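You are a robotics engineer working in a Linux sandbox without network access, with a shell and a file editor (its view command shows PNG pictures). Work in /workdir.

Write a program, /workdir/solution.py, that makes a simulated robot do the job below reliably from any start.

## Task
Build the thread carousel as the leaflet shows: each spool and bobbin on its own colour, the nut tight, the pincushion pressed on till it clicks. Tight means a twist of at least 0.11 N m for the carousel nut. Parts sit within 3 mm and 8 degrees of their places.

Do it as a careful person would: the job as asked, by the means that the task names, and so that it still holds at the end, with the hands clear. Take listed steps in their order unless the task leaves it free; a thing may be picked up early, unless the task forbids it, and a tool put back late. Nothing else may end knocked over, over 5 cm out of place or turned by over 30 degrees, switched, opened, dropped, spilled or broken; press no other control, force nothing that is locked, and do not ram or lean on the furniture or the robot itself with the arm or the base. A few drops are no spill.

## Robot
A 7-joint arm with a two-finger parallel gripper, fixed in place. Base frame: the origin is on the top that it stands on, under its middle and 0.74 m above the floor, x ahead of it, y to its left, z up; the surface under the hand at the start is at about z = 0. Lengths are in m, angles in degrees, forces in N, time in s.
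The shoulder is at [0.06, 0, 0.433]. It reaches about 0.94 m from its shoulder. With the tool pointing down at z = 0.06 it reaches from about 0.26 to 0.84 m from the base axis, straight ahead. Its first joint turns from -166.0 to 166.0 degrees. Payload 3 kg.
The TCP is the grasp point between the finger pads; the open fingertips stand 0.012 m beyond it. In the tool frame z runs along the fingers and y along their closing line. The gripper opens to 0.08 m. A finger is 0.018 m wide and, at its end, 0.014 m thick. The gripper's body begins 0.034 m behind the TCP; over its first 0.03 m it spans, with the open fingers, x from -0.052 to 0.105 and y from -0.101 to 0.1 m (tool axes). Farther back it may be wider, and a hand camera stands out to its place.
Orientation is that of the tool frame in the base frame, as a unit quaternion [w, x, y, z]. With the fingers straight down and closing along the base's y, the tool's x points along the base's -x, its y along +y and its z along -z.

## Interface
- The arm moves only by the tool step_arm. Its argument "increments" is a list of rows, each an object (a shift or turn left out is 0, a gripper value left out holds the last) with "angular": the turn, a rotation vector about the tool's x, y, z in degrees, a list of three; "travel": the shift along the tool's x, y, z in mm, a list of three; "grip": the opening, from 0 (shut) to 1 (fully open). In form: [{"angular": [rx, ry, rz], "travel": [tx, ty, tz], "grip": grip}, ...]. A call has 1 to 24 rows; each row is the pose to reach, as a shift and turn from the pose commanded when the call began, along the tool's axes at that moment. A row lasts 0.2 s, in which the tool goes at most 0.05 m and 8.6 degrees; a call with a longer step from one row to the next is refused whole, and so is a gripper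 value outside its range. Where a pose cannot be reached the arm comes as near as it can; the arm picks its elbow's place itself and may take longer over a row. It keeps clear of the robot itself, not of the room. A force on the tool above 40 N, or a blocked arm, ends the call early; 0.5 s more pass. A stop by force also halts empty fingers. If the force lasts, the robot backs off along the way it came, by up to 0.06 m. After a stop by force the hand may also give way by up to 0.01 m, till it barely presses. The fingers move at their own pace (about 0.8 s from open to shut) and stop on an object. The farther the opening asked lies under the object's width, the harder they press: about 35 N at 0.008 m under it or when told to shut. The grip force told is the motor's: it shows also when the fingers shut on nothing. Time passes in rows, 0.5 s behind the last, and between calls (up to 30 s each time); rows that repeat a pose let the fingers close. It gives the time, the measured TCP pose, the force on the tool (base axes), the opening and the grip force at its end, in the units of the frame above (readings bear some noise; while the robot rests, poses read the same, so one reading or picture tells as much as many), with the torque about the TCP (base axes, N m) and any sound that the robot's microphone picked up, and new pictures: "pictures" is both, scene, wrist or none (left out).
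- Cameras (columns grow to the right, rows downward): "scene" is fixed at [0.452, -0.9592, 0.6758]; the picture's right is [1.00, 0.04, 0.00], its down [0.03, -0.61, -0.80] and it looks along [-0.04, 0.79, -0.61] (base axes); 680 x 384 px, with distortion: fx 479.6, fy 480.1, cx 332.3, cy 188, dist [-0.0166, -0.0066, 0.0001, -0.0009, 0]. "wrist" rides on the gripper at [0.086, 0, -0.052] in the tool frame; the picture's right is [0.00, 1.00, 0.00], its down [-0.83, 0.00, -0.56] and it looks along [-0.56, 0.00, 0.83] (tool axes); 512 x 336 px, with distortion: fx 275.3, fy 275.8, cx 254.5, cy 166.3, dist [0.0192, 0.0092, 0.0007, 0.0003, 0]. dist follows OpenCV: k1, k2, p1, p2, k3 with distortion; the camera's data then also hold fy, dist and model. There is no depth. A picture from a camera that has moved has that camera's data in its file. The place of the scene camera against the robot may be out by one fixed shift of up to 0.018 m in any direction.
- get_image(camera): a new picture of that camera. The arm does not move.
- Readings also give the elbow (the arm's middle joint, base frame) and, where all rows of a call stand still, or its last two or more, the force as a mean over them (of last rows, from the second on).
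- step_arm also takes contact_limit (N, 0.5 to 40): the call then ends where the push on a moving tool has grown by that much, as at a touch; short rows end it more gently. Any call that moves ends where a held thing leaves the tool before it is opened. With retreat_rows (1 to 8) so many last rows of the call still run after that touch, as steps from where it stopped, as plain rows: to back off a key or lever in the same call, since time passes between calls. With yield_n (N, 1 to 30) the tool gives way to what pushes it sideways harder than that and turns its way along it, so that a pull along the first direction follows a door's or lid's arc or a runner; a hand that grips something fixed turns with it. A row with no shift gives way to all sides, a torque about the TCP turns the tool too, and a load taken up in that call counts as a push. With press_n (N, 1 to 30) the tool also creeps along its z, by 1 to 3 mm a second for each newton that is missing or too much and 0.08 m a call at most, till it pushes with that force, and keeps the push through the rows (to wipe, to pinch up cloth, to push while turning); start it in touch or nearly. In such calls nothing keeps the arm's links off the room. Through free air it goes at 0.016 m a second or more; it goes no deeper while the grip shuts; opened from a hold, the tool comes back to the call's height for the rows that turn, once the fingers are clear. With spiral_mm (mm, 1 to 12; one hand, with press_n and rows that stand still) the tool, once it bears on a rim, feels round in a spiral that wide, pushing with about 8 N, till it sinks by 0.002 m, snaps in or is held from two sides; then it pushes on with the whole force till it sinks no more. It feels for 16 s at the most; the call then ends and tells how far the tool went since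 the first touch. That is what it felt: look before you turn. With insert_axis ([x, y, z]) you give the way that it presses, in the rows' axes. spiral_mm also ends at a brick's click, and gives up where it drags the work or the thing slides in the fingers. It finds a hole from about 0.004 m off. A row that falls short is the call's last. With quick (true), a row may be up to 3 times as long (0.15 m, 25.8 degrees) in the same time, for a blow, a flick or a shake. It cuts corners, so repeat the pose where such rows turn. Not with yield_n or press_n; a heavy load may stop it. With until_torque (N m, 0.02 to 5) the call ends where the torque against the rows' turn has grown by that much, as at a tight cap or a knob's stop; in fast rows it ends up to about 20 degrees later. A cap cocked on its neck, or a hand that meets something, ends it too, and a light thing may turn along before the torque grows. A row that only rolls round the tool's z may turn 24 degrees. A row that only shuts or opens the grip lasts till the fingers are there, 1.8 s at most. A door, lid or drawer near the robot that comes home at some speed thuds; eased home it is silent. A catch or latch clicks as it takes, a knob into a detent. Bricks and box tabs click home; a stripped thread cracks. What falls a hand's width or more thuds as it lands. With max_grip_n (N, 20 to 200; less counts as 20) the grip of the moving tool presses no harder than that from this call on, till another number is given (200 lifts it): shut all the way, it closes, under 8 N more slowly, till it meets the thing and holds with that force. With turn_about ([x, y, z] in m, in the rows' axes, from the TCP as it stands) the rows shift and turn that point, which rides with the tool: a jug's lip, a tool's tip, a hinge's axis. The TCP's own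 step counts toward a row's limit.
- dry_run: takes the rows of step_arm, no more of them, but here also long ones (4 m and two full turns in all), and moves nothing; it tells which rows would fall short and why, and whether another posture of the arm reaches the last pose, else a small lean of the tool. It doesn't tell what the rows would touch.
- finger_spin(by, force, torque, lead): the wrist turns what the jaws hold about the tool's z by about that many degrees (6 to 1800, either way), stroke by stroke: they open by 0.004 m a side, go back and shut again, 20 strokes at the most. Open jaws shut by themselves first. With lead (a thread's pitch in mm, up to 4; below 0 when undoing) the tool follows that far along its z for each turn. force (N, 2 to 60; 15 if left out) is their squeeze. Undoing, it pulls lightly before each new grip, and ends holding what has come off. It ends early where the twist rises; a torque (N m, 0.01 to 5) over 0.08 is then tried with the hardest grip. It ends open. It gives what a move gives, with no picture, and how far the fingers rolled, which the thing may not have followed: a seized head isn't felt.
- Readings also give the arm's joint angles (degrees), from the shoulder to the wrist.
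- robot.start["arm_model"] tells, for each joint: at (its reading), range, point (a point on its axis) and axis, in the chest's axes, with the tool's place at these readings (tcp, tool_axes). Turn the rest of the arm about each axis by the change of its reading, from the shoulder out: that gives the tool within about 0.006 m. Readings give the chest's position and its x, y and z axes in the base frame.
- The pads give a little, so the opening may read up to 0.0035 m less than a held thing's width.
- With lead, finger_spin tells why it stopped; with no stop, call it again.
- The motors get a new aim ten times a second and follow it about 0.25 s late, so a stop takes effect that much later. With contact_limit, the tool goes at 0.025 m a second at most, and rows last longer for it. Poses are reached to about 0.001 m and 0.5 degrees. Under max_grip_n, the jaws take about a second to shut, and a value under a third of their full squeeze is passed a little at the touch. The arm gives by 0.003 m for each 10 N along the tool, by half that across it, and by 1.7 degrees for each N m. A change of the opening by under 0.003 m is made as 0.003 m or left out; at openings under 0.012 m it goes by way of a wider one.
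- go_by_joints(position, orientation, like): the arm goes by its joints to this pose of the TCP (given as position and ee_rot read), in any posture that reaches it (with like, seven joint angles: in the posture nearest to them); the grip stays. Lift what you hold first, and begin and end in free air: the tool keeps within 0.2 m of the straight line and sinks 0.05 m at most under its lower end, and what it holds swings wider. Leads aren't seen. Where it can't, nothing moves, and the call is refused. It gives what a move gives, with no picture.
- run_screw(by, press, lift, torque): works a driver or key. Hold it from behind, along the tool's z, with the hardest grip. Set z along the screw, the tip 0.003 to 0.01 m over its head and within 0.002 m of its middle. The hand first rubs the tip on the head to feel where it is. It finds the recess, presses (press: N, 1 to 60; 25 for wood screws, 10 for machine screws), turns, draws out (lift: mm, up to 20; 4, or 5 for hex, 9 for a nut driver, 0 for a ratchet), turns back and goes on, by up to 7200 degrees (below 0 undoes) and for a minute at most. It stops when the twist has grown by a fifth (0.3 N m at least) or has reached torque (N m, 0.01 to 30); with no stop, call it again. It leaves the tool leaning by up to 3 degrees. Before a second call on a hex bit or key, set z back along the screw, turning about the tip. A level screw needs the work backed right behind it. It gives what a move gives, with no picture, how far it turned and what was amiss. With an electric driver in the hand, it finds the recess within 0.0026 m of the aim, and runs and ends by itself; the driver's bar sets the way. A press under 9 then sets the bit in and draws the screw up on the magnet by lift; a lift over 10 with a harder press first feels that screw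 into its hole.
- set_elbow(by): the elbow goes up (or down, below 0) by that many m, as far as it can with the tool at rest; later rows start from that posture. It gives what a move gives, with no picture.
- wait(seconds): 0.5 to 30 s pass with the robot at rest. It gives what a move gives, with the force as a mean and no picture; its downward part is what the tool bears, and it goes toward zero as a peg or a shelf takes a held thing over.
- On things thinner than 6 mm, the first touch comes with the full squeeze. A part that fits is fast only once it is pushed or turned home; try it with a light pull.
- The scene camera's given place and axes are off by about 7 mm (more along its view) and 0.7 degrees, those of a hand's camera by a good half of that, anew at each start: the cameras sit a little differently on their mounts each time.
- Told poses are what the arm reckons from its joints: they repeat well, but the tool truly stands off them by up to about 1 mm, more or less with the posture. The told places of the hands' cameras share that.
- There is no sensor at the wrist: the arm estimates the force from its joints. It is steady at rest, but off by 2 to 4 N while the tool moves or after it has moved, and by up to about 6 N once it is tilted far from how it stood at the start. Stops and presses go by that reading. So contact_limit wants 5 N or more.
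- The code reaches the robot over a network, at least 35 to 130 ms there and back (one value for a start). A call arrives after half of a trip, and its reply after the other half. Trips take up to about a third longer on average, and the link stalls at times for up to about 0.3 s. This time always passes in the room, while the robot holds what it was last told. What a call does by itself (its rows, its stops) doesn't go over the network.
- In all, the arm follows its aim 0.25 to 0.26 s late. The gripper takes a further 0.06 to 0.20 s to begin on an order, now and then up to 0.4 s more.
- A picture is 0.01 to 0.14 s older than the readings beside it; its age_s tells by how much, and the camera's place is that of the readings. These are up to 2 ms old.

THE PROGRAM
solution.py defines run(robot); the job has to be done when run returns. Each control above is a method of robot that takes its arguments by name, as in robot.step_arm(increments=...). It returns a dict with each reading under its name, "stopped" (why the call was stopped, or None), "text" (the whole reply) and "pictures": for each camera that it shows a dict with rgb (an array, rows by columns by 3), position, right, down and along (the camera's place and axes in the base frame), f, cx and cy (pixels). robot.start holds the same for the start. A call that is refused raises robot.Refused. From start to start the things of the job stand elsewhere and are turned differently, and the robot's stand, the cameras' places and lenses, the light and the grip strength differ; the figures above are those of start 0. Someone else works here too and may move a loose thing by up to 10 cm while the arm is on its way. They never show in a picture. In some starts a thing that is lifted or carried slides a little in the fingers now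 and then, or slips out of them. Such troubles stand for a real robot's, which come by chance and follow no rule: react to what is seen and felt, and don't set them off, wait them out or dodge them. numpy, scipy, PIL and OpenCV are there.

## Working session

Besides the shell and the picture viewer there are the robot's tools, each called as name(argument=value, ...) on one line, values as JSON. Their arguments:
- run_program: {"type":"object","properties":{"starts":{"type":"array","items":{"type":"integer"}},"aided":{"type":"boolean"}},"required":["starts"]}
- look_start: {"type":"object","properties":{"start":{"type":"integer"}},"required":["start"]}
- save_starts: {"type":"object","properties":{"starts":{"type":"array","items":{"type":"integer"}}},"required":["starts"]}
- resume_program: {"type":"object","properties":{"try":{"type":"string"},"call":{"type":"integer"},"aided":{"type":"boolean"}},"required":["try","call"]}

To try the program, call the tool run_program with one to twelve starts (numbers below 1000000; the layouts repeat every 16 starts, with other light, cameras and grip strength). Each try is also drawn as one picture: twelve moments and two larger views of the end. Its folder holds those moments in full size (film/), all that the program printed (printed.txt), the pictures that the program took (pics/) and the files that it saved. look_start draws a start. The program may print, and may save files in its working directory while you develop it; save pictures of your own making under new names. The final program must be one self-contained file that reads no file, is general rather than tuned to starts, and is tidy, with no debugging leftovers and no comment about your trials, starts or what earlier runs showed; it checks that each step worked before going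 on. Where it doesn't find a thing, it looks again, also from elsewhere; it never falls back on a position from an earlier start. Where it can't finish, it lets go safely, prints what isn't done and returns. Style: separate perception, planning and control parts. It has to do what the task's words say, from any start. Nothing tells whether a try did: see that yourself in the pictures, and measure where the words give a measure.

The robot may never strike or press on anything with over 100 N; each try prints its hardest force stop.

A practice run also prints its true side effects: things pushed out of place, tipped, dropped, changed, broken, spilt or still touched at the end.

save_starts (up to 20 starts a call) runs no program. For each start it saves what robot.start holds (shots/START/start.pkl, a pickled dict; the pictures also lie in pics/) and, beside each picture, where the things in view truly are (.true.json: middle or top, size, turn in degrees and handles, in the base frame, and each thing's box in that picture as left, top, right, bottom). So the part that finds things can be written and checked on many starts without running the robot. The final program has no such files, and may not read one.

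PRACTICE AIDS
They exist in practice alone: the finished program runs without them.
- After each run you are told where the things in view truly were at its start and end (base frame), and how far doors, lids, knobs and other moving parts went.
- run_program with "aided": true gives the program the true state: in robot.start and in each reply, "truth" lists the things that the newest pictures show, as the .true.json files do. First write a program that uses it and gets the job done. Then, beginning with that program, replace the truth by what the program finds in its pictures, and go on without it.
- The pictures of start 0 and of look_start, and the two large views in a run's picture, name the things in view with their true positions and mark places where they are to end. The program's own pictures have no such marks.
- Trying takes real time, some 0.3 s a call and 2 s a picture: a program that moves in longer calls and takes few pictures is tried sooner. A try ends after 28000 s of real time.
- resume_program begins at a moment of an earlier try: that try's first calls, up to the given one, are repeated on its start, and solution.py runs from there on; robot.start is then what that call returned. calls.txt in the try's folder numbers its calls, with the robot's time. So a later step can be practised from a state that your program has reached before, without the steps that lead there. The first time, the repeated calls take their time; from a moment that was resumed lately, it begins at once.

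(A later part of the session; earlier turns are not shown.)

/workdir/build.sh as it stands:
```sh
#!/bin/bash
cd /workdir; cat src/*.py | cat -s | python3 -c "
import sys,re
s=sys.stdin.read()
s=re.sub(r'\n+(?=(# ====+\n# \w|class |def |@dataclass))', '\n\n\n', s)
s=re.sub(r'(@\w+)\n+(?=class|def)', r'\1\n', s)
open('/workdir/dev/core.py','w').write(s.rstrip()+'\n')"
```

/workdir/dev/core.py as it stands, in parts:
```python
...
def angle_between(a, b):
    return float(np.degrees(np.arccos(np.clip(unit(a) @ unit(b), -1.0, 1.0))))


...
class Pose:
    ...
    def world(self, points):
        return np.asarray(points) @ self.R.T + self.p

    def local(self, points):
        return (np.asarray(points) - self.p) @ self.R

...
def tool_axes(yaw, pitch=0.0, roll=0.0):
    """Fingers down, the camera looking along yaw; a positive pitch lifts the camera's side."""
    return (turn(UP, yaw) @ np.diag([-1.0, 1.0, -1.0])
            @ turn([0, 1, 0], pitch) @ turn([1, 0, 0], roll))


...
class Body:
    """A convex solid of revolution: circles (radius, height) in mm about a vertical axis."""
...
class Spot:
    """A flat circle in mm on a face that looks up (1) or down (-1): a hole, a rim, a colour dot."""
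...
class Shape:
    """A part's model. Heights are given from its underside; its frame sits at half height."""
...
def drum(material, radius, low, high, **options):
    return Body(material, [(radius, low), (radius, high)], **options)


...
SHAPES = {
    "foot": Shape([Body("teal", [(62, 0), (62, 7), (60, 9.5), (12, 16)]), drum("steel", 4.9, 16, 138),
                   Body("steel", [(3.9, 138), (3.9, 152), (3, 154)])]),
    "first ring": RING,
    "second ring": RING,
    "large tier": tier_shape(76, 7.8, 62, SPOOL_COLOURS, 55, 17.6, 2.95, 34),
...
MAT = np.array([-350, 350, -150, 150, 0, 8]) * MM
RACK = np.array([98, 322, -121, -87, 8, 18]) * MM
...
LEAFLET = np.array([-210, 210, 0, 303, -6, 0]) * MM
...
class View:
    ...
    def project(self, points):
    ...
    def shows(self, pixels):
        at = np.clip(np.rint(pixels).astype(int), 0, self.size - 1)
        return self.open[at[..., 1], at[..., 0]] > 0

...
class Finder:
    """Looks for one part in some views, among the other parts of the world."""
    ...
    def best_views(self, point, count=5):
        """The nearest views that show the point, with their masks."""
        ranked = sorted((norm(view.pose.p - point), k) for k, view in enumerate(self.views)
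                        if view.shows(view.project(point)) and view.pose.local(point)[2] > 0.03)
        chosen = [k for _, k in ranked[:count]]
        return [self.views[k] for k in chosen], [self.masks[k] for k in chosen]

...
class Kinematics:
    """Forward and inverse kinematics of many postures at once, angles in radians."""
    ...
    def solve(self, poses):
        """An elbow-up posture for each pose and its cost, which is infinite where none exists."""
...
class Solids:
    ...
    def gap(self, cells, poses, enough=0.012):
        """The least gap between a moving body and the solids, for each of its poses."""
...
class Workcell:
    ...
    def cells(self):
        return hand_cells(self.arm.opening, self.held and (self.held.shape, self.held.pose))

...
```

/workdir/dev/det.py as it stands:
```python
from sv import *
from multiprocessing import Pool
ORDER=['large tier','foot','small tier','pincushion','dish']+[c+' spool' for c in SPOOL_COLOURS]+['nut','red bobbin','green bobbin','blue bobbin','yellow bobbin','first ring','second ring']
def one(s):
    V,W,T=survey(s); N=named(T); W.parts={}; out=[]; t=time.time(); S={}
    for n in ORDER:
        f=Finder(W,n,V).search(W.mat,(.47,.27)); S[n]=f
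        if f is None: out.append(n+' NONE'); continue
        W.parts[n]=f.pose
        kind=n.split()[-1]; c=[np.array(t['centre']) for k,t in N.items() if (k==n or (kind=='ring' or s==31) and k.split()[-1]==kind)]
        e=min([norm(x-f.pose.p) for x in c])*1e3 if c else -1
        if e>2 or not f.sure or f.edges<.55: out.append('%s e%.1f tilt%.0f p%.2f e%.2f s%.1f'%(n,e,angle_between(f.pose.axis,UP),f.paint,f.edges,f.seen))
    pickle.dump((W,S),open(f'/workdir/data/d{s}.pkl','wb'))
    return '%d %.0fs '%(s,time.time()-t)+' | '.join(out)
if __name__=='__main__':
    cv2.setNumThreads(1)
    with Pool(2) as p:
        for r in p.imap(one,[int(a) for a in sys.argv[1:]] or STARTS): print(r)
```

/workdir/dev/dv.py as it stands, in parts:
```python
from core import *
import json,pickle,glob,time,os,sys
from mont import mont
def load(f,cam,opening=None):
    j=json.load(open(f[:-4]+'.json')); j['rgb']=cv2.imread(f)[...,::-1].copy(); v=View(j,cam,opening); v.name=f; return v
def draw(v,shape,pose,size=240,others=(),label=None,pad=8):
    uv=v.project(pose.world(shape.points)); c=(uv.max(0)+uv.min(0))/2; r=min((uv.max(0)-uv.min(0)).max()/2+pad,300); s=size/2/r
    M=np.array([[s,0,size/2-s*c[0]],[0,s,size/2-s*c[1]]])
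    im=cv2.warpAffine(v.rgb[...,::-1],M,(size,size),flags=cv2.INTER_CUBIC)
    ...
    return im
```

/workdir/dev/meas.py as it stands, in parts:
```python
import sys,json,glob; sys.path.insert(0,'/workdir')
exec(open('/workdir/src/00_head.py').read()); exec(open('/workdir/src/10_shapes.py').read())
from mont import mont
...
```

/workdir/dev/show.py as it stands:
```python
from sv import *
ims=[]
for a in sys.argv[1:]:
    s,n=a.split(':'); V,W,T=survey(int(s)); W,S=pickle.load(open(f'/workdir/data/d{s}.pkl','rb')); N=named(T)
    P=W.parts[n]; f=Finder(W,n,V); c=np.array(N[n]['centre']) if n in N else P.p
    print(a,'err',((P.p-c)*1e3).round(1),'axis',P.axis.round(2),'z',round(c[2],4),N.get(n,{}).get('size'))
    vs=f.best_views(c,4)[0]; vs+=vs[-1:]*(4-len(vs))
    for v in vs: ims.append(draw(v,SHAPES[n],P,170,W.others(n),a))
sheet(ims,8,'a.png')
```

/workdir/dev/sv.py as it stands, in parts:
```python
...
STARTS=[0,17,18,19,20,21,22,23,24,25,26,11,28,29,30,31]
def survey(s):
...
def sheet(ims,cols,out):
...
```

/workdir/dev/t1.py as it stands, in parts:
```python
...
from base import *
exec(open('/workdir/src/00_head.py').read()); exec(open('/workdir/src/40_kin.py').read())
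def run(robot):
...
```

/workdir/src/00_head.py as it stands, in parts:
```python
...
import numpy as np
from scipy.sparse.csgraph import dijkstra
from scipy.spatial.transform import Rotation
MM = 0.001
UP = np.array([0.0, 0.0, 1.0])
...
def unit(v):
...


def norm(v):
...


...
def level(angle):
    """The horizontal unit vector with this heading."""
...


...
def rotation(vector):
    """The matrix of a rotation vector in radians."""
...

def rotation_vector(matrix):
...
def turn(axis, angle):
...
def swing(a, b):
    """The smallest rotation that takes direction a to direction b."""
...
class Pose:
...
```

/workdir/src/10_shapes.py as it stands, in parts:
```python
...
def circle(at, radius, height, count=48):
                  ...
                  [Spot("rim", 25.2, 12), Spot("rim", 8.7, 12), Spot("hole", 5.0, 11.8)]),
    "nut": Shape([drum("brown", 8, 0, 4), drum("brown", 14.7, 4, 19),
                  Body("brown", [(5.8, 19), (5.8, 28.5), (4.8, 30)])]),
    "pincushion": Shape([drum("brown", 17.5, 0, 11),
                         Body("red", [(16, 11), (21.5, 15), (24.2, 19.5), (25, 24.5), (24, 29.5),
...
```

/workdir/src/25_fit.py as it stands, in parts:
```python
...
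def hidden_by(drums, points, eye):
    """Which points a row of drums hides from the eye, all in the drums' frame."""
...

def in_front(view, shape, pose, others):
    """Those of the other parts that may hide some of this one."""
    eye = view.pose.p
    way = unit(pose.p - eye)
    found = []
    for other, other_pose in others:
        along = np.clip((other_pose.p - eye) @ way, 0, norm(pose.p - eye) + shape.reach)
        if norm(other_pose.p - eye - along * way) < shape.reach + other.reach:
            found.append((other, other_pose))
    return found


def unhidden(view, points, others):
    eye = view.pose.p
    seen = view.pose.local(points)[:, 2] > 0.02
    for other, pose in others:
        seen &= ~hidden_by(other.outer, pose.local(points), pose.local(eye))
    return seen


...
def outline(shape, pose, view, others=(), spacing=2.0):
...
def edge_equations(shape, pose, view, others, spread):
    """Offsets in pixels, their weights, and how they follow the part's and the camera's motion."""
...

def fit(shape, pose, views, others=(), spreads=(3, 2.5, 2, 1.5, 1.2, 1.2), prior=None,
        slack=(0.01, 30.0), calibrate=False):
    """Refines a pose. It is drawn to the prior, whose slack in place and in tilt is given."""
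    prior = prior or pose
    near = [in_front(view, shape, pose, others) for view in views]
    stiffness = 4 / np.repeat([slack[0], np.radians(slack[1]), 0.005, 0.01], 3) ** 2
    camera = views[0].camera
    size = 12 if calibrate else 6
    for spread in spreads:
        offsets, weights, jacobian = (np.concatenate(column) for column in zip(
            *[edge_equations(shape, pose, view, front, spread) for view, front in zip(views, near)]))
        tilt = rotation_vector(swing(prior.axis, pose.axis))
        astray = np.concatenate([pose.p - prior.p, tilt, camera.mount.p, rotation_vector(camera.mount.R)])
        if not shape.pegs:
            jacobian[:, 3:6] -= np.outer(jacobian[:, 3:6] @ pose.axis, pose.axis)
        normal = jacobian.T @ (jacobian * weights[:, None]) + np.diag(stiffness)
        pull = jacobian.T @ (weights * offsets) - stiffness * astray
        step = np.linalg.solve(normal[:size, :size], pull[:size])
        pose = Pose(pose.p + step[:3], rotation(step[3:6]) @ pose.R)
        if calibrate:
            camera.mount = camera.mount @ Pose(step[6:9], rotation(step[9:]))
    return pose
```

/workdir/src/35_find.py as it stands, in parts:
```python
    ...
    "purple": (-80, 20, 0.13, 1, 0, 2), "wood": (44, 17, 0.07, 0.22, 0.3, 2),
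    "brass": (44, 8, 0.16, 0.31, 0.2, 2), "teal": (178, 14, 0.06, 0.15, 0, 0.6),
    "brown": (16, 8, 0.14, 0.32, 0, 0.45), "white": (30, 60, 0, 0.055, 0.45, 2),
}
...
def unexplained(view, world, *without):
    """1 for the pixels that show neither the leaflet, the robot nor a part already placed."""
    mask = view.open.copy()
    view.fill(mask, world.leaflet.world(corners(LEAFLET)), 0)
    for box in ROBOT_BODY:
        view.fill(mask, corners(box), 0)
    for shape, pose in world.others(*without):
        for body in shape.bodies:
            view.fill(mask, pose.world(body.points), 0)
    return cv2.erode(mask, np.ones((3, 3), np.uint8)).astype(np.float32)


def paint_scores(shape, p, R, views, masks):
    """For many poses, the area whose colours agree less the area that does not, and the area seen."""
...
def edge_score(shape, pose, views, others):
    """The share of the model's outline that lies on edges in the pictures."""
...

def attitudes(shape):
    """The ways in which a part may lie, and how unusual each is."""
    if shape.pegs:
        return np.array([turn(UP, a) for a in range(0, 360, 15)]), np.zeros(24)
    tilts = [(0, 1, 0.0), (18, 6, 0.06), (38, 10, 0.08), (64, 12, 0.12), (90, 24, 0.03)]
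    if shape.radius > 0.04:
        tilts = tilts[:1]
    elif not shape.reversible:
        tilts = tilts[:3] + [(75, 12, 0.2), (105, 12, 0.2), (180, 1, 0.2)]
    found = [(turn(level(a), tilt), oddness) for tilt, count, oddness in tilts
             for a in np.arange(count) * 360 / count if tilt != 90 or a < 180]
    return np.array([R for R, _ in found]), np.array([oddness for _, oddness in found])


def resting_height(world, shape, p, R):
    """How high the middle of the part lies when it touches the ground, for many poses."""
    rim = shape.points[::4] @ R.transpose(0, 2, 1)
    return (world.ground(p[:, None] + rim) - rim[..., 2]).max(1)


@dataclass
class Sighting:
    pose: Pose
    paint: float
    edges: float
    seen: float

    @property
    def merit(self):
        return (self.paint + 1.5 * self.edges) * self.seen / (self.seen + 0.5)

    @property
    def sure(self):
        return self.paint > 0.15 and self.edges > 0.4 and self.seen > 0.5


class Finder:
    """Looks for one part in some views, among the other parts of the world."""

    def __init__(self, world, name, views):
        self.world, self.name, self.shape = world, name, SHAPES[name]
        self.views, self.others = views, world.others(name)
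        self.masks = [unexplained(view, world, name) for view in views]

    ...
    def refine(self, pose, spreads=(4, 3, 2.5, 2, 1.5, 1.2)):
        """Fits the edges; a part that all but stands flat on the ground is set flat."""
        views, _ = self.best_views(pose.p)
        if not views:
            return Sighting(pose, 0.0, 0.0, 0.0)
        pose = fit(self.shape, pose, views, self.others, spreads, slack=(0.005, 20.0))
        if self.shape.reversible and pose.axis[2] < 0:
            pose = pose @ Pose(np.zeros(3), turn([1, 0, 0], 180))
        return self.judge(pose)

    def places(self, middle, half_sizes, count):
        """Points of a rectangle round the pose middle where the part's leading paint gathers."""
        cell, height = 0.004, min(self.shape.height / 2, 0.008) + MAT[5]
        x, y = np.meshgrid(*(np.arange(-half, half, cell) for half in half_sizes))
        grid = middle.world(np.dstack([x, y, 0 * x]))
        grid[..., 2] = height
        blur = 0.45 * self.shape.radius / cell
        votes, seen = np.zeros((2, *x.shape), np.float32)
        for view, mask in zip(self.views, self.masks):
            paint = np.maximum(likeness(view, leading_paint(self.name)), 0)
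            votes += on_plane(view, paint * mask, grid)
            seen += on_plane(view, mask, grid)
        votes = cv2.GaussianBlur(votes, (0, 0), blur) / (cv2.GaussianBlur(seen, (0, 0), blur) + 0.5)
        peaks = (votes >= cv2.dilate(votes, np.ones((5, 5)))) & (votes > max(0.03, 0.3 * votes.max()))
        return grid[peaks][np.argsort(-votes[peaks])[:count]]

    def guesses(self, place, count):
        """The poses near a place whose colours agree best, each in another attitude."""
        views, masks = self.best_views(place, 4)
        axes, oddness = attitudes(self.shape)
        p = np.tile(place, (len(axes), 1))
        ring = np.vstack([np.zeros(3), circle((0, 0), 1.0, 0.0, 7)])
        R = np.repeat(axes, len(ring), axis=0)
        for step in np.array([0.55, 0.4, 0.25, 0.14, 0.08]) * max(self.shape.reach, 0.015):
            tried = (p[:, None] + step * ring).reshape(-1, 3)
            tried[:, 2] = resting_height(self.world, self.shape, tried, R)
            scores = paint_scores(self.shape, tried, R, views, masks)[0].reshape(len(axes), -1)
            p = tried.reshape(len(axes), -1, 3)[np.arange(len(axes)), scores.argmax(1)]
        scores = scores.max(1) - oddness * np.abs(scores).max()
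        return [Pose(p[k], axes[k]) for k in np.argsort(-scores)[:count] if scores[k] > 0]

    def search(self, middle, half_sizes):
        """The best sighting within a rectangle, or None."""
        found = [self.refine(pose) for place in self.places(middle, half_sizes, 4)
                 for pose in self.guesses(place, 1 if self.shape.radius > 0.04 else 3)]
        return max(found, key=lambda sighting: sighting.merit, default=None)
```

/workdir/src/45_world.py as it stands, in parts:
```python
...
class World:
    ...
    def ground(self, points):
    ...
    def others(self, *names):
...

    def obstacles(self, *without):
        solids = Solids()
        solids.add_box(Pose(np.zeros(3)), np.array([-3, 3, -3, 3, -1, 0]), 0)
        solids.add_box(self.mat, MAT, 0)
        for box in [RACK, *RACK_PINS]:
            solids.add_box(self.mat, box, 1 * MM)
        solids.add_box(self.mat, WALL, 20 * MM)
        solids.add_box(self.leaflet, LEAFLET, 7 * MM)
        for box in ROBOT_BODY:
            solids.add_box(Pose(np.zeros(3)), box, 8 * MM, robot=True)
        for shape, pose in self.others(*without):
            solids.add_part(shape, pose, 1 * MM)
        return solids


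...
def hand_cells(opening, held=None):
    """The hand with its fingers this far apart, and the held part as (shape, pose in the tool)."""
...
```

View /workdir/v/a.png

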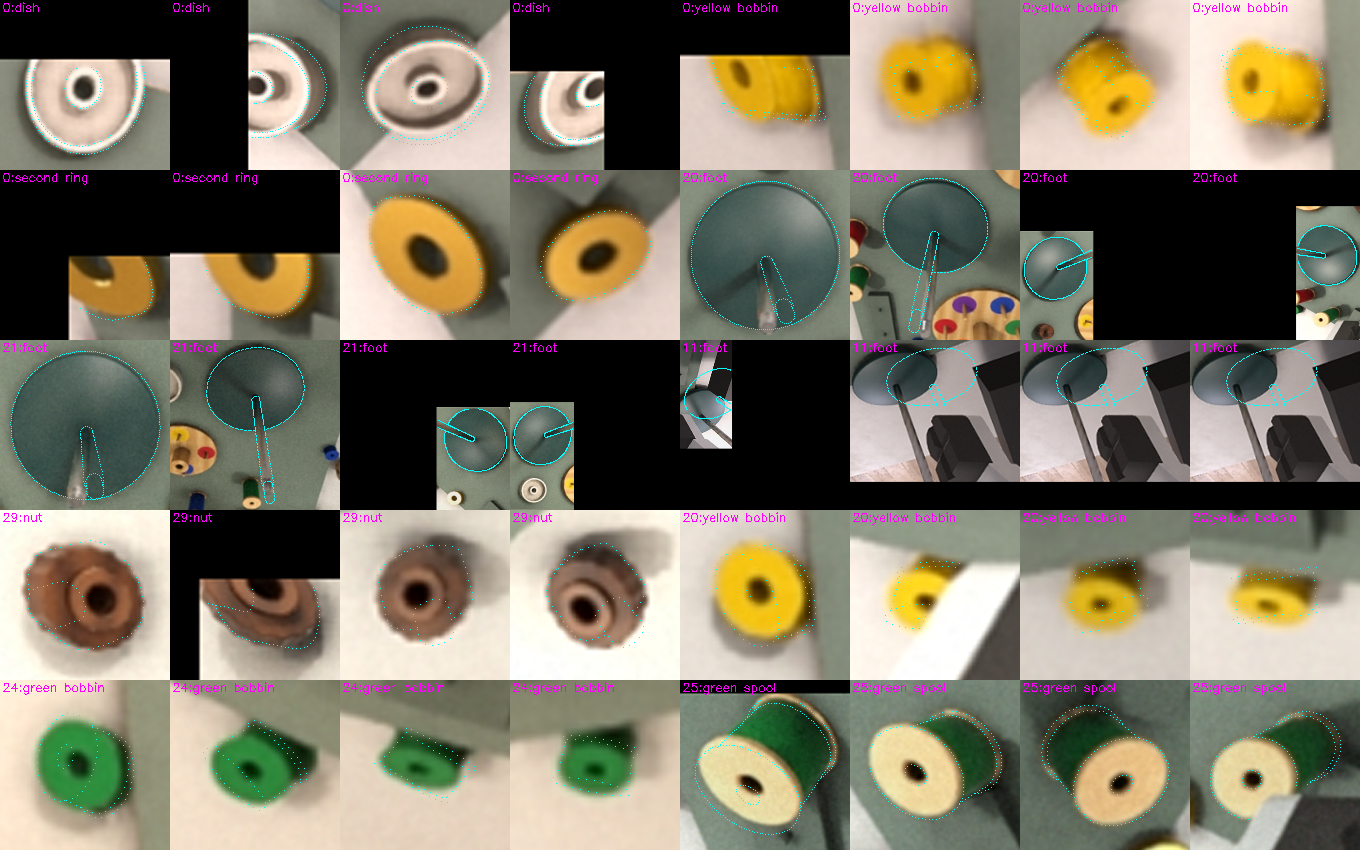

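```bash
cd /workdir/dev; cat > show2.py <<'E'
from sv import *
ims=[]; n=sys.argv[1]
for s in STARTS:
    V,W,T=survey(s); W,S=pickle.load(open(f'/workdir/data/d{s}.pkl','rb'))
    P=W.parts[n]; f=Finder(W,n,V); vs=[v for v in f.best_views(P.p,8)[0] if v.shows(v.project(P.world(SHAPES[n].points))).all()][:2]
    print(s,'z %.4f tilt %.0f'%(P.p[2],angle_between(P.axis,UP)),'%.2f %.2f'%(S[n].paint,S[n].edges),W.mat.local(P.p).round(3),end='; ')
    for v in (vs+vs+V)[:2]: ims.append(draw(v,SHAPES[n],P,150,W.others(n),str(s),pad=5))
sheet(ims,8,sys.argv[2])
E
python3 show2.py nut a.png; echo; python3 show2.py pincushion b.png
```

```text
0 z 0.0239 tilt 2 0.79 0.73 [0.311 0.058 0.024]; 17 z 0.0245 tilt 2 0.81 0.77 [0.289 0.118 0.024]; 18 z 0.0146 tilt 13 0.70 0.56 [0.289 0.18  0.015]; 19 z 0.0237 tilt 5 0.30 0.66 [ 0.11  -0.137  0.024]; 20 z 0.0242 tilt 2 0.71 0.71 [0.017 0.106 0.024]; 21 z 0.0239 tilt 1 0.77 0.79 [0.283 0.016 0.024]; 22 z 0.0242 tilt 2 0.68 0.70 [ 0.273 -0.146  0.024]; 23 z 0.0226 tilt 1 0.78 0.79 [ 0.305 -0.012  0.023]; 24 z 0.0233 tilt 1 0.81 0.76 [0.305 0.076 0.023]; 25 z 0.0251 tilt 3 0.69 0.70 [ 0.333 -0.037  0.025]; 26 z 0.0184 tilt 15 0.25 0.59 [ 0.386 -0.017  0.018]; 11 z 0.0234 tilt 2 0.87 0.76 [0.332 0.112 0.023]; 28 z 0.0241 tilt 2 0.73 0.75 [ 0.28  -0.06   0.024]; 29 z 0.0158 tilt 24 0.05 0.53 [ 0.387 -0.079  0.016]; 30 z 0.0248 tilt 7 0.82 0.72 [ 0.335 -0.006  0.025]; 31 z 0.0163 tilt 10 0.74 0.68 [0.045 0.164 0.016]; 
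0 z 0.0279 tilt 0 0.78 0.85 [0.342 0.13  0.028]; 17 z 0.0241 tilt 17 0.85 0.82 [ 0.32  -0.163  0.024]; 18 z 0.0272 tilt 0 0.81 0.81 [ 0.338 -0.037  0.027]; 19 z 0.0241 tilt 18 0.80 0.83 [ 0.364 -0.088  0.024]; 20 z 0.0278 tilt 1 0.79 0.83 [0.295 0.093 0.028]; 21 z 0.0276 tilt 0 0.78 0.85 [0.321 0.095 0.028]; 22 z 0.0279 tilt 1 0.72 0.84 [ 0.343 -0.033  0.028]; 23 z 0.0263 tilt 1 0.75 0.85 [0.31  0.078 0.026]; 24 z 0.0247 tilt 21 0.82 0.80 [ 0.237 -0.163  0.025]; 25 z 0.0279 tilt 2 0.76 0.77 [0.302 0.057 0.028]; 26 z 0.0265 tilt 23 0.78 0.80 [ 0.36  -0.137  0.026]; 11 z 0.0226 tilt 14 0.82 0.84 [0.369 0.016 0.023]; 28 z 0.0256 tilt 21 0.86 0.85 [0.361 0.071 0.026]; 29 z 0.0271 tilt 1 0.80 0.84 [0.317 0.089 0.027]; 30 z 0.0279 tilt 1 0.78 0.85 [0.325 0.062 0.028]; 31 z 0.0270 tilt 1 0.80 0.86 [0.296 0.101 0.027]; 
```

View /workdir/v/a.png

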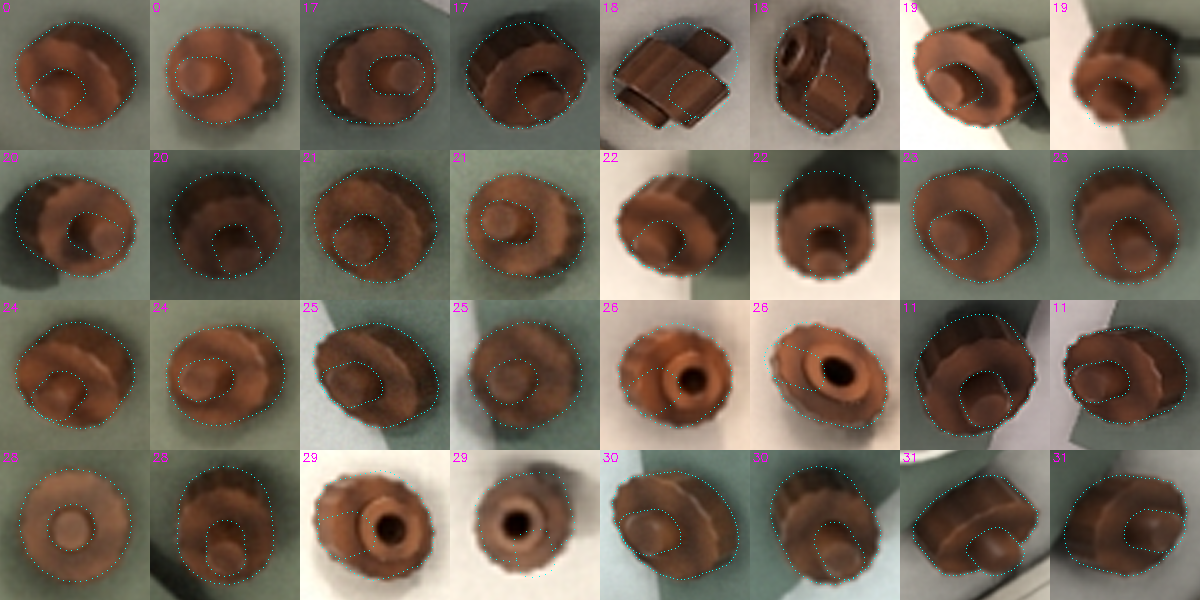

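View /workdir/v/b.png

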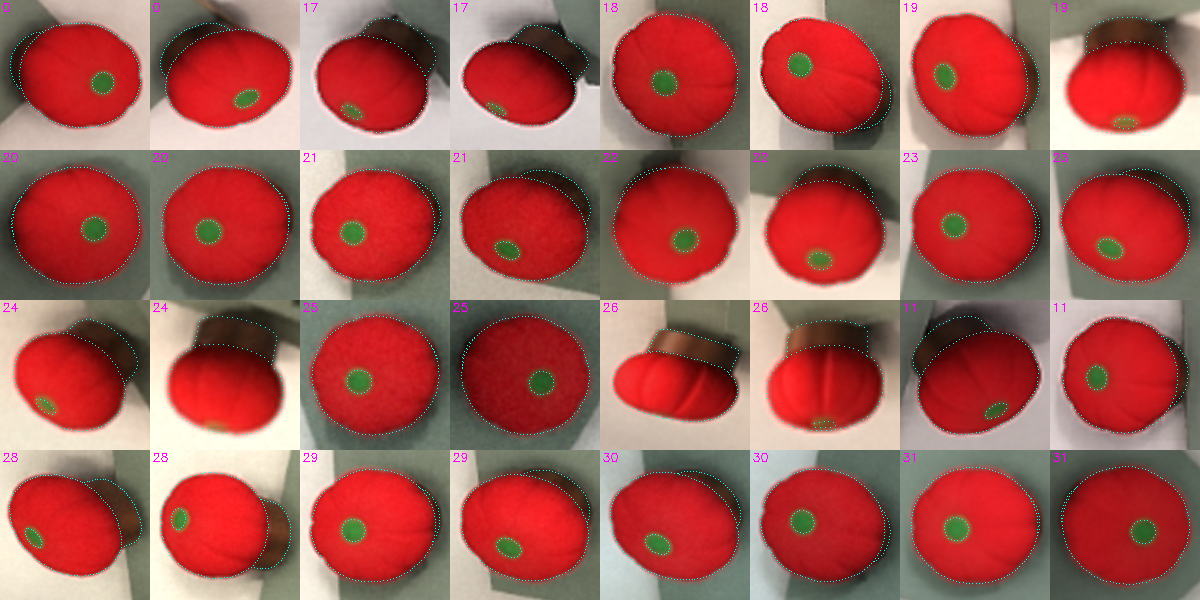

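```bash
cd /workdir; python3 - <<'E'
s=open('src/25_fit.py').read()
s=s.replace('''def in_front(view, shape, pose, others):
    """Those of the other parts that may hide some of this one."""
    eye = view.pose.p
    way = unit(pose.p - eye)
    found = []
    for other, other_pose in others:
        along = np.clip((other_pose.p - eye) @ way, 0, norm(pose.p - eye) + shape.reach)
''','''def hidden_by_box(box, points, eye):
    way = eye - points
    way = np.where(np.abs(way) < 1e-9, 1e-9, way)
    low, high = (box[::2] - points) / way, (box[1::2] - points) / way
    return np.minimum(low, high).max(1).clip(0.003) < np.maximum(low, high).min(1).clip(None, 1)


def in_front(view, shape, pose, others):
    """Those of the other things, parts or boxes, that may hide some of this one."""
    eye = view.pose.p
    way = unit(pose.p - eye)
    found = [other for other in others if not isinstance(other[0], Shape)]
    for other, other_pose in (other for other in others if isinstance(other[0], Shape)):
        along = np.clip((other_pose.p - eye) @ way, 0, norm(pose.p - eye) + shape.reach)
''')
s=s.replace('''        seen &= ~hidden_by(other.outer, pose.local(points), pose.local(eye))
''','''        if isinstance(other, Shape):
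            seen &= ~hidden_by(other.outer, pose.local(points), pose.local(eye))
        else:
            seen &= ~hidden_by_box(other, pose.local(points), pose.local(eye))
''')
a=s.index('def fit(')
s=s[:a]+'''def fit(shape, pose, views, others=(), spreads=(3, 2.5, 2, 1.5, 1.2, 1.2), slack=(5, 5, 5, 20, 20, 20),
        prior=None, frame=np.eye(3), calibrate=False):
    """Refines a pose. It is drawn to the prior, with a slack in mm and degrees on the frame's axes."""
    prior = prior or pose
    near = [in_front(view, shape, pose, others) for view in views]
    loose = np.concatenate([np.multiply(slack[:3], MM), np.radians(slack[3:]), [0.005] * 3, [0.01] * 3])
    axes = block_diag(frame, frame, np.eye(6))
    stiffness = axes @ np.diag(4 / loose ** 2) @ axes.T
    camera = views[0].camera
    size = 12 if calibrate else 6
    for spread in spreads:
        offsets, weights, jacobian = (np.concatenate(column) for column in zip(
            *[edge_equations(shape, pose, view, front, spread) for view, front in zip(views, near)]))
        tilt = rotation_vector(swing(prior.axis, pose.axis))
        astray = np.concatenate([pose.p - prior.p, tilt, camera.mount.p, rotation_vector(camera.mount.R)])
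        if not shape.pegs:
            jacobian[:, 3:6] -= np.outer(jacobian[:, 3:6] @ pose.axis, pose.axis)
        normal = jacobian.T @ (jacobian * weights[:, None]) + stiffness
        pull = jacobian.T @ (weights * offsets) - stiffness @ astray
        step = np.linalg.solve(normal[:size, :size], pull[:size])
        pose = Pose(pose.p + step[:3], rotation(step[3:6]) @ pose.R)
        if calibrate:
            camera.mount = camera.mount @ Pose(step[6:9], rotation(step[9:]))
    return pose
'''
open('src/25_fit.py','w').write(s)
s=open('src/00_head.py').read()
s=s.replace("from scipy.sparse","from scipy.linalg import block_diag\nfrom scipy.sparse")
open('src/00_head.py','w').write(s)
s=open('src/35_find.py').read()
s=s.replace("slack=(0.005, 20.0)","")
s=s.replace("self.views, self.others = views, world.others(name)","self.views, self.others = views, world.screens(name)")
open('src/35_find.py','w').write(s)
s=open('src/45_world.py').read()
s=s.replace('''    def obstacles(self, *without):''','''    def screens(self, *names):
        """Everything that may hide the named parts."""
        return self.others(*names) + [(MAT, self.mat), (RACK, self.mat), (LEAFLET, self.leaflet)]

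    def obstacles(self, *without):''')
open('src/45_world.py','w').write(s)
E
./build.sh; cd dev; cat > nutfit.py <<'E'
from sv import *
from scipy.optimize import minimize
def nut(d):
    rc,hc,rk,hk,rs,H,rh=d
    return Shape([drum("brown", rc, 0, hc), drum("brown", rk, hc, hk), Body("brown", [(rs, hk), (rs, H-1), (rs-1, H)])],[Spot("hole", rh, 0.1, -1)])
d=np.array([8,4.5,14.7,20,5.8,30,3.9]); SHAPES['nut']=nut(d)
cases=[]
for s in (18,26,29,31,19,0,17,21,24,28):
    V,W,T=survey(s); W,S=pickle.load(open(f'/workdir/data/d{s}.pkl','rb')); f=Finder(W,'nut',V); p=W.parts['nut'].p
    if s in (18,26,29,31):
        c=[f.refine(Pose(p,turn(level(a),t))) for t in ((90,) if s==18 else (25,) if s==31 else (140,)) for a in range(0,360,30)]
        P=max(c,key=lambda x:x.edges).pose
    else: P=W.parts['nut']
    cases.append([s,f,P])
for it in range(8):
    A=np.zeros((7,7)); b=np.zeros(7); sh=nut(d)
    for c in cases:
        s,f,P=c; vs=f.best_views(P.p,6)[0]; P=c[2]=fit(sh,P,vs,f.others,(2,1.5,1.2))
        O=[];Wt=[];J=[]
        for v in vs:
            o,w,j=edge_equations(sh,P,v,f.others,1.5)
            if not len(o): continue
            e=outline(sh,P,v,f.others); L=P.local(e.points); r=np.hypot(L[:,0],L[:,1]); z=(L[:,2]+sh.height/2)*1e3
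            rad=(j[:,:3]*(unit(L*[1,1,0])@P.R.T)).sum(1)*1e-3; ax=j[:,:3]@P.axis*1e-3; k=np.zeros((len(o),7)); pc=e.pieces
            k[:,0]=rad*(pc==0); k[:,2]=rad*(pc==1); k[:,4]=rad*(pc==2); k[:,6]=rad*(pc==3)
            k[:,1]=ax*(abs(z-d[1])<.05); k[:,3]=ax*(abs(z-d[3])<.05); k[:,5]=ax*(z>d[5]-1.05)
            O.append(o);Wt.append(w);J.append(np.hstack([j[:,:6],k]))
        O,Wt,J=map(np.concatenate,(O,Wt,J)); J[:,3:6]-=np.outer(J[:,3:6]@P.axis,P.axis); N=J.T@(J*Wt[:,None])+1e-3*np.eye(13); g=J.T@(Wt*O)
        K=N[6:,:6]@np.linalg.inv(N[:6,:6]); A+=N[6:,6:]-K@N[:6,6:]; b+=g[6:]-K@g[:6]
    d=d+np.linalg.solve(A+np.eye(7),b); print(d.round(2))
ims=[]
for s,f,P in cases[:5]:
    print(s,P.p[2].round(4),angle_between(P.axis,UP))
    vs=[v for v in f.best_views(P.p,8)[0] if v.shows(v.project(P.world(sh.points))).all()]
    for v in (vs+vs)[:4]: ims.append(draw(v,sh,P,200,f.others,str(s),pad=5))
sheet(ims,5,'a.png')
E
python3 nutfit.py
```

```text
[ 7.95  4.94 14.86 19.51  5.81 30.02  4.25]
[ 7.93  5.14 14.92 19.4   5.81 30.1   4.3 ]
[ 7.95  5.18 14.94 19.29  5.81 30.07  4.33]
[ 7.97  5.22 14.96 19.23  5.8  30.08  4.33]
[ 7.99  5.25 14.97 19.23  5.8  30.07  4.35]
[ 8.01  5.27 14.97 19.22  5.79 30.08  4.34]
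[ 8.03  5.27 14.97 19.2   5.79 30.09  4.34]
[ 8.04  5.3  14.98 19.2   5.78 30.1   4.33]
18 0.0138 91.78003303191171
26 0.0149 134.27890955224672
29 0.0131 134.50072661042034
31 0.0158 9.24785725242064
19 0.0231 3.47889715167016
```

View /workdir/v/a.png

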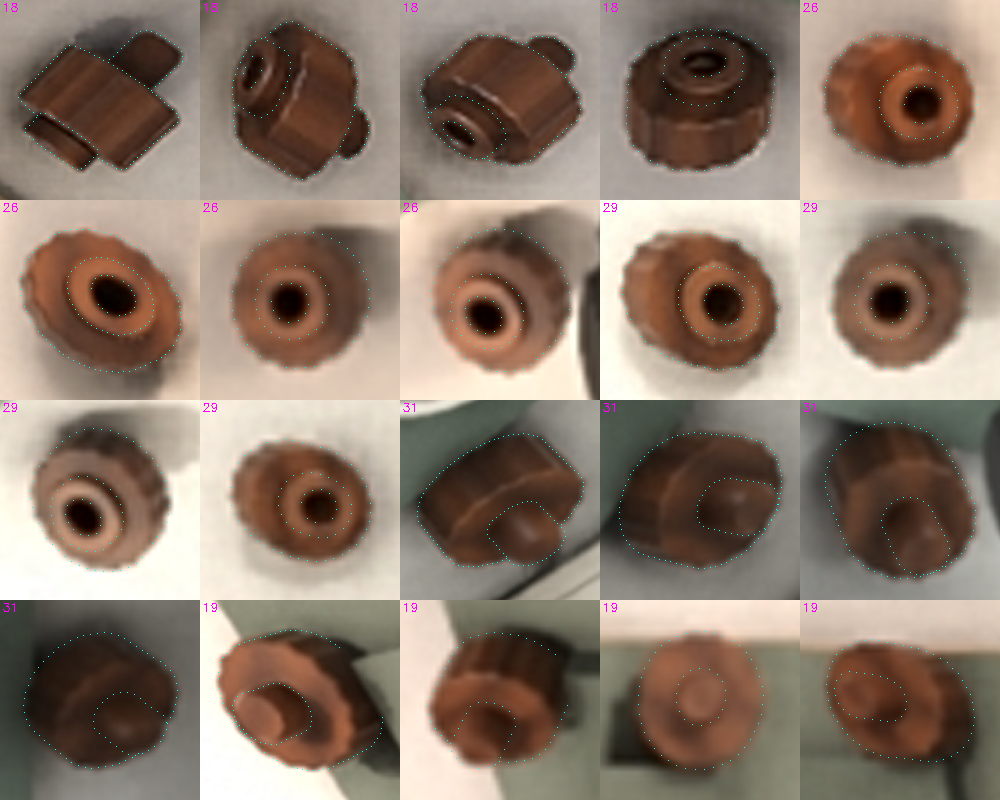

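```bash
cd /workdir
python3 - <<'E'
s=open('src/10_shapes.py').read()
a=s.index('    "nut": Shape'); b=s.index('    "pincushion": Shape')
s=s[:a]+'''    "nut": Shape([drum("brown", 8, 0, 5.1), drum("brown", 15, 5.1, 19.1),
                  Body("brown", [(5.8, 19.1), (5.8, 29), (4.8, 30)])], [Spot("hole", 4.3, 0.1, -1)]),
'''+s[b:]
open('src/10_shapes.py','w').write(s)
s=open('src/35_find.py').read()
a=s.index('def attitudes'); b=s.index('    def places(')
s=s[:a]+'''def attitudes(shape):
    """The ways in which a part may lie, and how unusual each is."""
    if shape.pegs:
        return np.array([turn(UP, a) for a in range(0, 360, 15)]), np.zeros(24)
    tilts = [(0, 1, 0.0), (18, 6, 0.06), (38, 10, 0.08), (64, 12, 0.12), (90, 24, 0.03)]
    if shape.radius > 0.04:
        tilts = tilts[:1]
    elif not shape.reversible:
        tilts += [(134, 12, 0.03), (180, 1, 0.1)]
    found = [(turn(level(a), tilt), oddness) for tilt, count, oddness in tilts
             for a in np.arange(count) * 360 / count if not (shape.reversible and tilt == 90 and a >= 180)]
    return np.array([R for R, _ in found]), np.array([oddness for _, oddness in found])


def resting_height(world, shape, p, R):
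    """How high the middle of the part lies when it touches the ground, for many poses."""
    rim = shape.points[::4] @ R.transpose(0, 2, 1)
    return (world.ground(p[:, None] + rim) - rim[..., 2]).max(1)


def settled(world, shape, pose):
    """The pose squarely standing or lying on the ground that is near this one, if any is."""
    tilt = angle_between(pose.axis, UP)
    if 25 < tilt < 70 or 110 < tilt < 160:
        return None
    axis = unit(pose.axis * [1, 1, 0]) if 70 <= tilt <= 110 else UP * np.sign(pose.axis[2])
    R = swing(pose.axis, axis) @ pose.R
    rise = -(shape.points @ R[2]).min()
    grounds = world.ground(pose.p + circle((0, 0), 0.003, 0.0, 6))
    return Pose(np.array([*pose.p[:2], rise + grounds[np.abs(grounds + rise - pose.p[2]).argmin()]]), R)


def leaning(world, shape, pose):
    """The pose of a standing part that has tipped off an edge of the mat or the rack, if it would."""
    R = np.array([turn(axis, angle) for axis in world.mat.R.T[:2] for angle in range(-42, 43, 2)])
    R = R @ swing(pose.axis, UP) @ pose.R
    heights = resting_height(world, shape, np.tile(pose.p, (len(R), 1)), R)
    best = heights.argmin()
    return Pose(np.array([*pose.p[:2], heights[best]]), R[best]) if R[best, 2, 2] < 0.9999 else None


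@dataclass
class Sighting:
    """A pose with the shares of its colours and edges that agree, and how much of it was seen."""
    pose: Pose
    paint: float = 0.0
    edges: float = 0.0
    seen: float = 0.0
    square: bool = False

    @property
    def merit(self):
        return (self.paint + 3 * self.edges + 0.2 * self.square) * self.seen / (self.seen + 0.3)

    @property
    def sure(self):
        return self.paint > 0.0 and self.paint + 2 * self.edges > 1.3 and self.seen > 0.4


def best_of(sightings):
    return max(sightings, key=lambda sighting: sighting.merit, default=None)


class Finder:
    """Looks for one part in some views, among the other parts of the world."""

    def __init__(self, world, name, views):
        self.world, self.name, self.shape = world, name, SHAPES[name]
        self.views, self.others = views, world.screens(name)
        self.masks = [unexplained(view, world, name) for view in views]

    def best_views(self, pose, count=5):
        """The views that show most of the part from nearest, with their masks."""
        points = pose.world(self.shape.skin.points[::5])
        worth = [(view.shows(view.project(points)) & (view.pose.local(points)[:, 2] > 0.03)).mean() ** 2
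                 / norm(view.pose.p - pose.p) for view in self.views]
        chosen = [k for k in np.argsort(worth)[::-1][:count] if worth[k] > 0.1]
        return [self.views[k] for k in chosen], [self.masks[k] for k in chosen]

    def judge(self, pose, square=False):
        views, masks = self.best_views(pose)
        agreeing, seen = paint_scores(self.shape, pose.p[None], pose.R[None], views, masks)
        return Sighting(pose, agreeing[0] / (seen[0] + 1e-6),
                        edge_score(self.shape, pose, views, self.others), seen[0], square)

    def fitted(self, pose, slack, frame=np.eye(3), rough=3 * MM):
        """Fits the edges, which may at first be off by about rough."""
        views, _ = self.best_views(pose)
        if not views:
            return pose
        first = max(2.0, rough * views[0].f[0] / norm(views[0].pose.p - pose.p))
        spreads = np.geomspace(first, 1.2, 6 + int(first / 3))
        return fit(self.shape, pose, views, self.others, spreads, slack, frame=frame)

    def refine(self, guess):
        """Fits the part freely and as squarely at rest, and takes what suits the pictures better."""
        free = self.fitted(guess, (5, 5, 5, 20, 20, 20))
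        found = [self.judge(free)]
        for pose in (settled(self.world, self.shape, guess), settled(self.world, self.shape, free)):
            if pose and not any(norm(pose.p - s.pose.p) < 1.5 * MM and s.square for s in found):
                pose = self.fitted(pose, (5, 5, 0.15, 0.02, 0.02, 20))
                rest = resting_height(self.world, self.shape, pose.p[None], pose.R[None])[0]
                found.append(self.judge(pose, square=abs(rest - pose.p[2]) < 2 * MM))
        tipped = free.axis[2] > 0.7 and leaning(self.world, self.shape, free)
        if tipped:
            found.append(self.judge(self.fitted(tipped, (5, 5, 2, 5, 5, 20))))
        best = best_of(found)
        if self.shape.reversible and best.pose.axis[2] < 0:
            best.pose = best.pose @ Pose(np.zeros(3), turn([1, 0, 0], 180))
        return best

'''+s[b:]
s=s.replace("self.best_views(place, 4)","self.best_views(Pose(place), 4)")
s=s.replace('''        """The poses near a place whose colours agree best, each in another attitude."""''','''        """The poses near a place whose colours agree best, in unlike attitudes."""''')
a=s.index("        scores = scores.max(1) - oddness")
s=s[:a]+'''        scores = scores.max(1) - oddness * np.abs(scores).max()
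        chosen = []
        for k in np.argsort(-scores):
            if scores[k] > 0 and all(angle_between(axes[k, :, 2], pose.axis) > 24 for pose in chosen):
                chosen.append(Pose(p[k], axes[k]))
        return chosen[:count]

    def search(self, middle, half_sizes):
        """The best sighting within a rectangle round the pose middle, or None."""
        count = 3 if self.shape.reversible else 6
        guesses = [self.guesses(place, count) for place in self.places(middle, half_sizes, 4)]
        firsts = [(self.refine(poses[0]), poses[1:]) for poses in guesses if poses]
        least = 0.7 * max((first.merit for first, _ in firsts), default=0)
        return best_of([first for first, _ in firsts] + [
            self.refine(pose) for first, rest in firsts if first.merit >= least for pose in rest])
'''
s=s.replace('''            for body in shape.bodies''','''            for body in shape.bodies''')
s=s.replace('''"brown": (16, 8, 0.14, 0.32, 0, 0.45)''','''"brown": (19, 9, 0.11, 0.33, 0, 0.6)''').replace('"teal": (178, 14, 0.06, 0.15, 0, 0.6)','"teal": (182, 18, 0.055, 0.15, 0, 0.6)')
open('src/35_find.py','w').write(s)
E
./build.sh; cd dev; sed -i 's/best_views(c,4)/best_views(Pose(c),4)/' show.py; sed -i 's/best_views(P.p,8)/best_views(P,8)/' show2.py
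sed -i "s/if e>2 or not f.sure or f.edges<.55:/if e>(1.5 if f.square else 3.5) or not f.sure or f.edges<.6 or (n=='nut' and not f.square):/; s/'%s e%.1f tilt%.0f p/'%s e%.1f tilt%.1f p/" det.py; export OMP_NUM_THREADS=1 OPENBLAS_NUM_THREADS=1; python3 det.py
```

```text
0 13s yellow bobbin e3.3 tilt0.0 p0.57 e0.59 s13.2
17 11s 
18 12s 
19 12s 
20 11s yellow bobbin e1.7 tilt0.0 p0.42 e0.77 s10.9
21 11s 
22 12s foot e4.6 tilt2.7 p0.57 e0.51 s5.0
23 11s large tier e1.7 tilt0.0 p0.81 e0.91 s12.9 | foot e1.8 tilt0.0 p0.73 e0.78 s5.2 | small tier e1.9 tilt0.0 p0.71 e0.77 s10.6 | dish e1.6 tilt0.0 p0.81 e0.73 s14.3 | green spool e1.6 tilt0.0 p0.61 e0.75 s7.0 | blue bobbin e1.6 tilt0.0 p0.81 e0.77 s13.3
24 12s blue bobbin e1.9 tilt0.0 p0.93 e0.82 s13.4 | second ring e1.5 tilt0.0 p0.12 e0.77 s9.9
25 11s small tier e1.5 tilt0.0 p0.68 e0.69 s10.0 | dish e2.2 tilt0.0 p0.81 e0.71 s13.0 | orange spool e1.5 tilt0.0 p0.75 e0.66 s6.6 | yellow spool e2.5 tilt90.0 p0.76 e0.66 s3.8 | red bobbin e3.5 tilt26.1 p0.60 e0.52 s10.1 | yellow bobbin e1.4 tilt90.0 p0.56 e0.44 s9.7
26 13s nut e-1.0 tilt134.2 p0.77 e0.82 s8.3
11 14s foot e15.5 tilt0.0 p0.41 e0.32 s2.8 | orange spool e1.5 tilt0.0 p0.79 e0.80 s6.9 | blue spool e1.6 tilt0.0 p0.65 e0.76 s6.6 | red bobbin e1.7 tilt90.0 p0.52 e0.75 s11.6 | blue bobbin e4.0 tilt0.0 p0.87 e0.58 s13.7
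28 13s red bobbin e1.7 tilt0.0 p0.85 e0.82 s13.6
29 13s nut e-1.0 tilt134.5 p0.62 e0.82 s7.6
30 12s foot e4.7 tilt2.3 p0.80 e0.58 s5.1
31 12s orange spool e100.9 tilt0.0 p0.75 e0.82 s4.5 | yellow spool e151.4 tilt0.0 p0.75 e0.81 s6.9 | green spool e2.1 tilt90.0 p0.71 e0.74 s2.6 | purple spool e93.0 tilt0.0 p0.58 e0.76 s6.9 | nut e0.9 tilt9.2 p0.85 e0.72 s9.6 | first ring e243.4 tilt0.0 p0.89 e0.69 s12.3
```

```bash
cd /workdir; python3 - <<'E'
s=open('src/35_find.py').read()
s=s.replace("for step in np.array([0.55, 0.4, 0.25, 0.14, 0.08]) * max(self.shape.reach, 0.015):","for step in np.geomspace(0.004 + 0.4 * self.shape.radius, 0.0015, 5 + int(self.shape.radius / 0.02)):")
open('src/35_find.py','w').write(s)
E
./build.sh; cd dev; export OMP_NUM_THREADS=1 OPENBLAS_NUM_THREADS=1; python3 det.py 22 30 11 25 0 20; python3 show.py 11:foot "25:red bobbin" "25:yellow bobbin" "11:blue bobbin" "25:dish" "23:small tier"; python3 - <<'E'
from sv import *
st=pickle.load(open('/workdir/shots/0/start.pkl','rb')); K=Kinematics(st); W,S=pickle.load(open('/workdir/data/d0.pkl','rb'))
P=[Pose(np.array([.4,-.2,.03]),tool_axes(y,10)) for y in range(0,360,10)]
t=time.time(); q,c=K.solve(P); print('ik36',time.time()-t)
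t=time.time(); q,c=K.solve(P*10); print('ik360',time.time()-t)
t=time.time(); cells=hand_cells(.04); print('cells',time.time()-t,len(cells.points))
so=W.obstacles(); t=time.time(); so.gap(cells,P); print('gap36',time.time()-t,len(so.rows))
E
```

```text
22 12s 
30 12s 
11 14s foot e14.2 tilt2.4 p0.45 e0.39 s2.7 | orange spool e1.6 tilt0.0 p0.79 e0.80 s6.9 | blue spool e1.7 tilt0.0 p0.65 e0.76 s6.6 | red bobbin e1.7 tilt90.0 p0.52 e0.75 s11.6 | blue bobbin e4.0 tilt0.0 p0.87 e0.58 s13.7
25 11s dish e1.8 tilt0.0 p0.80 e0.72 s13.0 | yellow spool e2.4 tilt90.0 p0.77 e0.66 s3.8 | yellow bobbin e0.7 tilt90.0 p0.57 e0.45 s9.8
0 14s yellow bobbin e3.3 tilt0.0 p0.57 e0.58 s13.2
20 10s foot e4.1 tilt2.6 p0.64 e0.52 s5.1 | yellow bobbin e1.7 tilt0.0 p0.42 e0.76 s10.9
11:foot err [13.1  5.6  0.6] axis [-0.01  0.04  1.  ] z 0.083 [0.124, 0.124, 0.154]
25:red bobbin err [ 0.9 -0.3 -0. ] axis [-0. -0.  1.] z 0.006 [0.021, 0.021, 0.012]
25:yellow bobbin err [0.6 0.2 0.3] axis [0.89 0.45 0.  ] z 0.01 [0.021, 0.021, 0.012]
11:blue bobbin err [ 0.   0.3 -4. ] axis [0. 0. 1.] z 0.01 [0.021, 0.021, 0.012]
25:dish err [-1.8 -0.2 -0. ] axis [-0.  0.  1.] z 0.014 [0.056, 0.056, 0.012]
23:small tier err [-1.6  1.1  0.2] axis [-0.  0.  1.] z 0.026 [0.104, 0.104, 0.036]
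ik36 0.01151585578918457
ik360 0.05347299575805664
cells 0.0010848045349121094 214
gap36 0.027325153350830078 66
```

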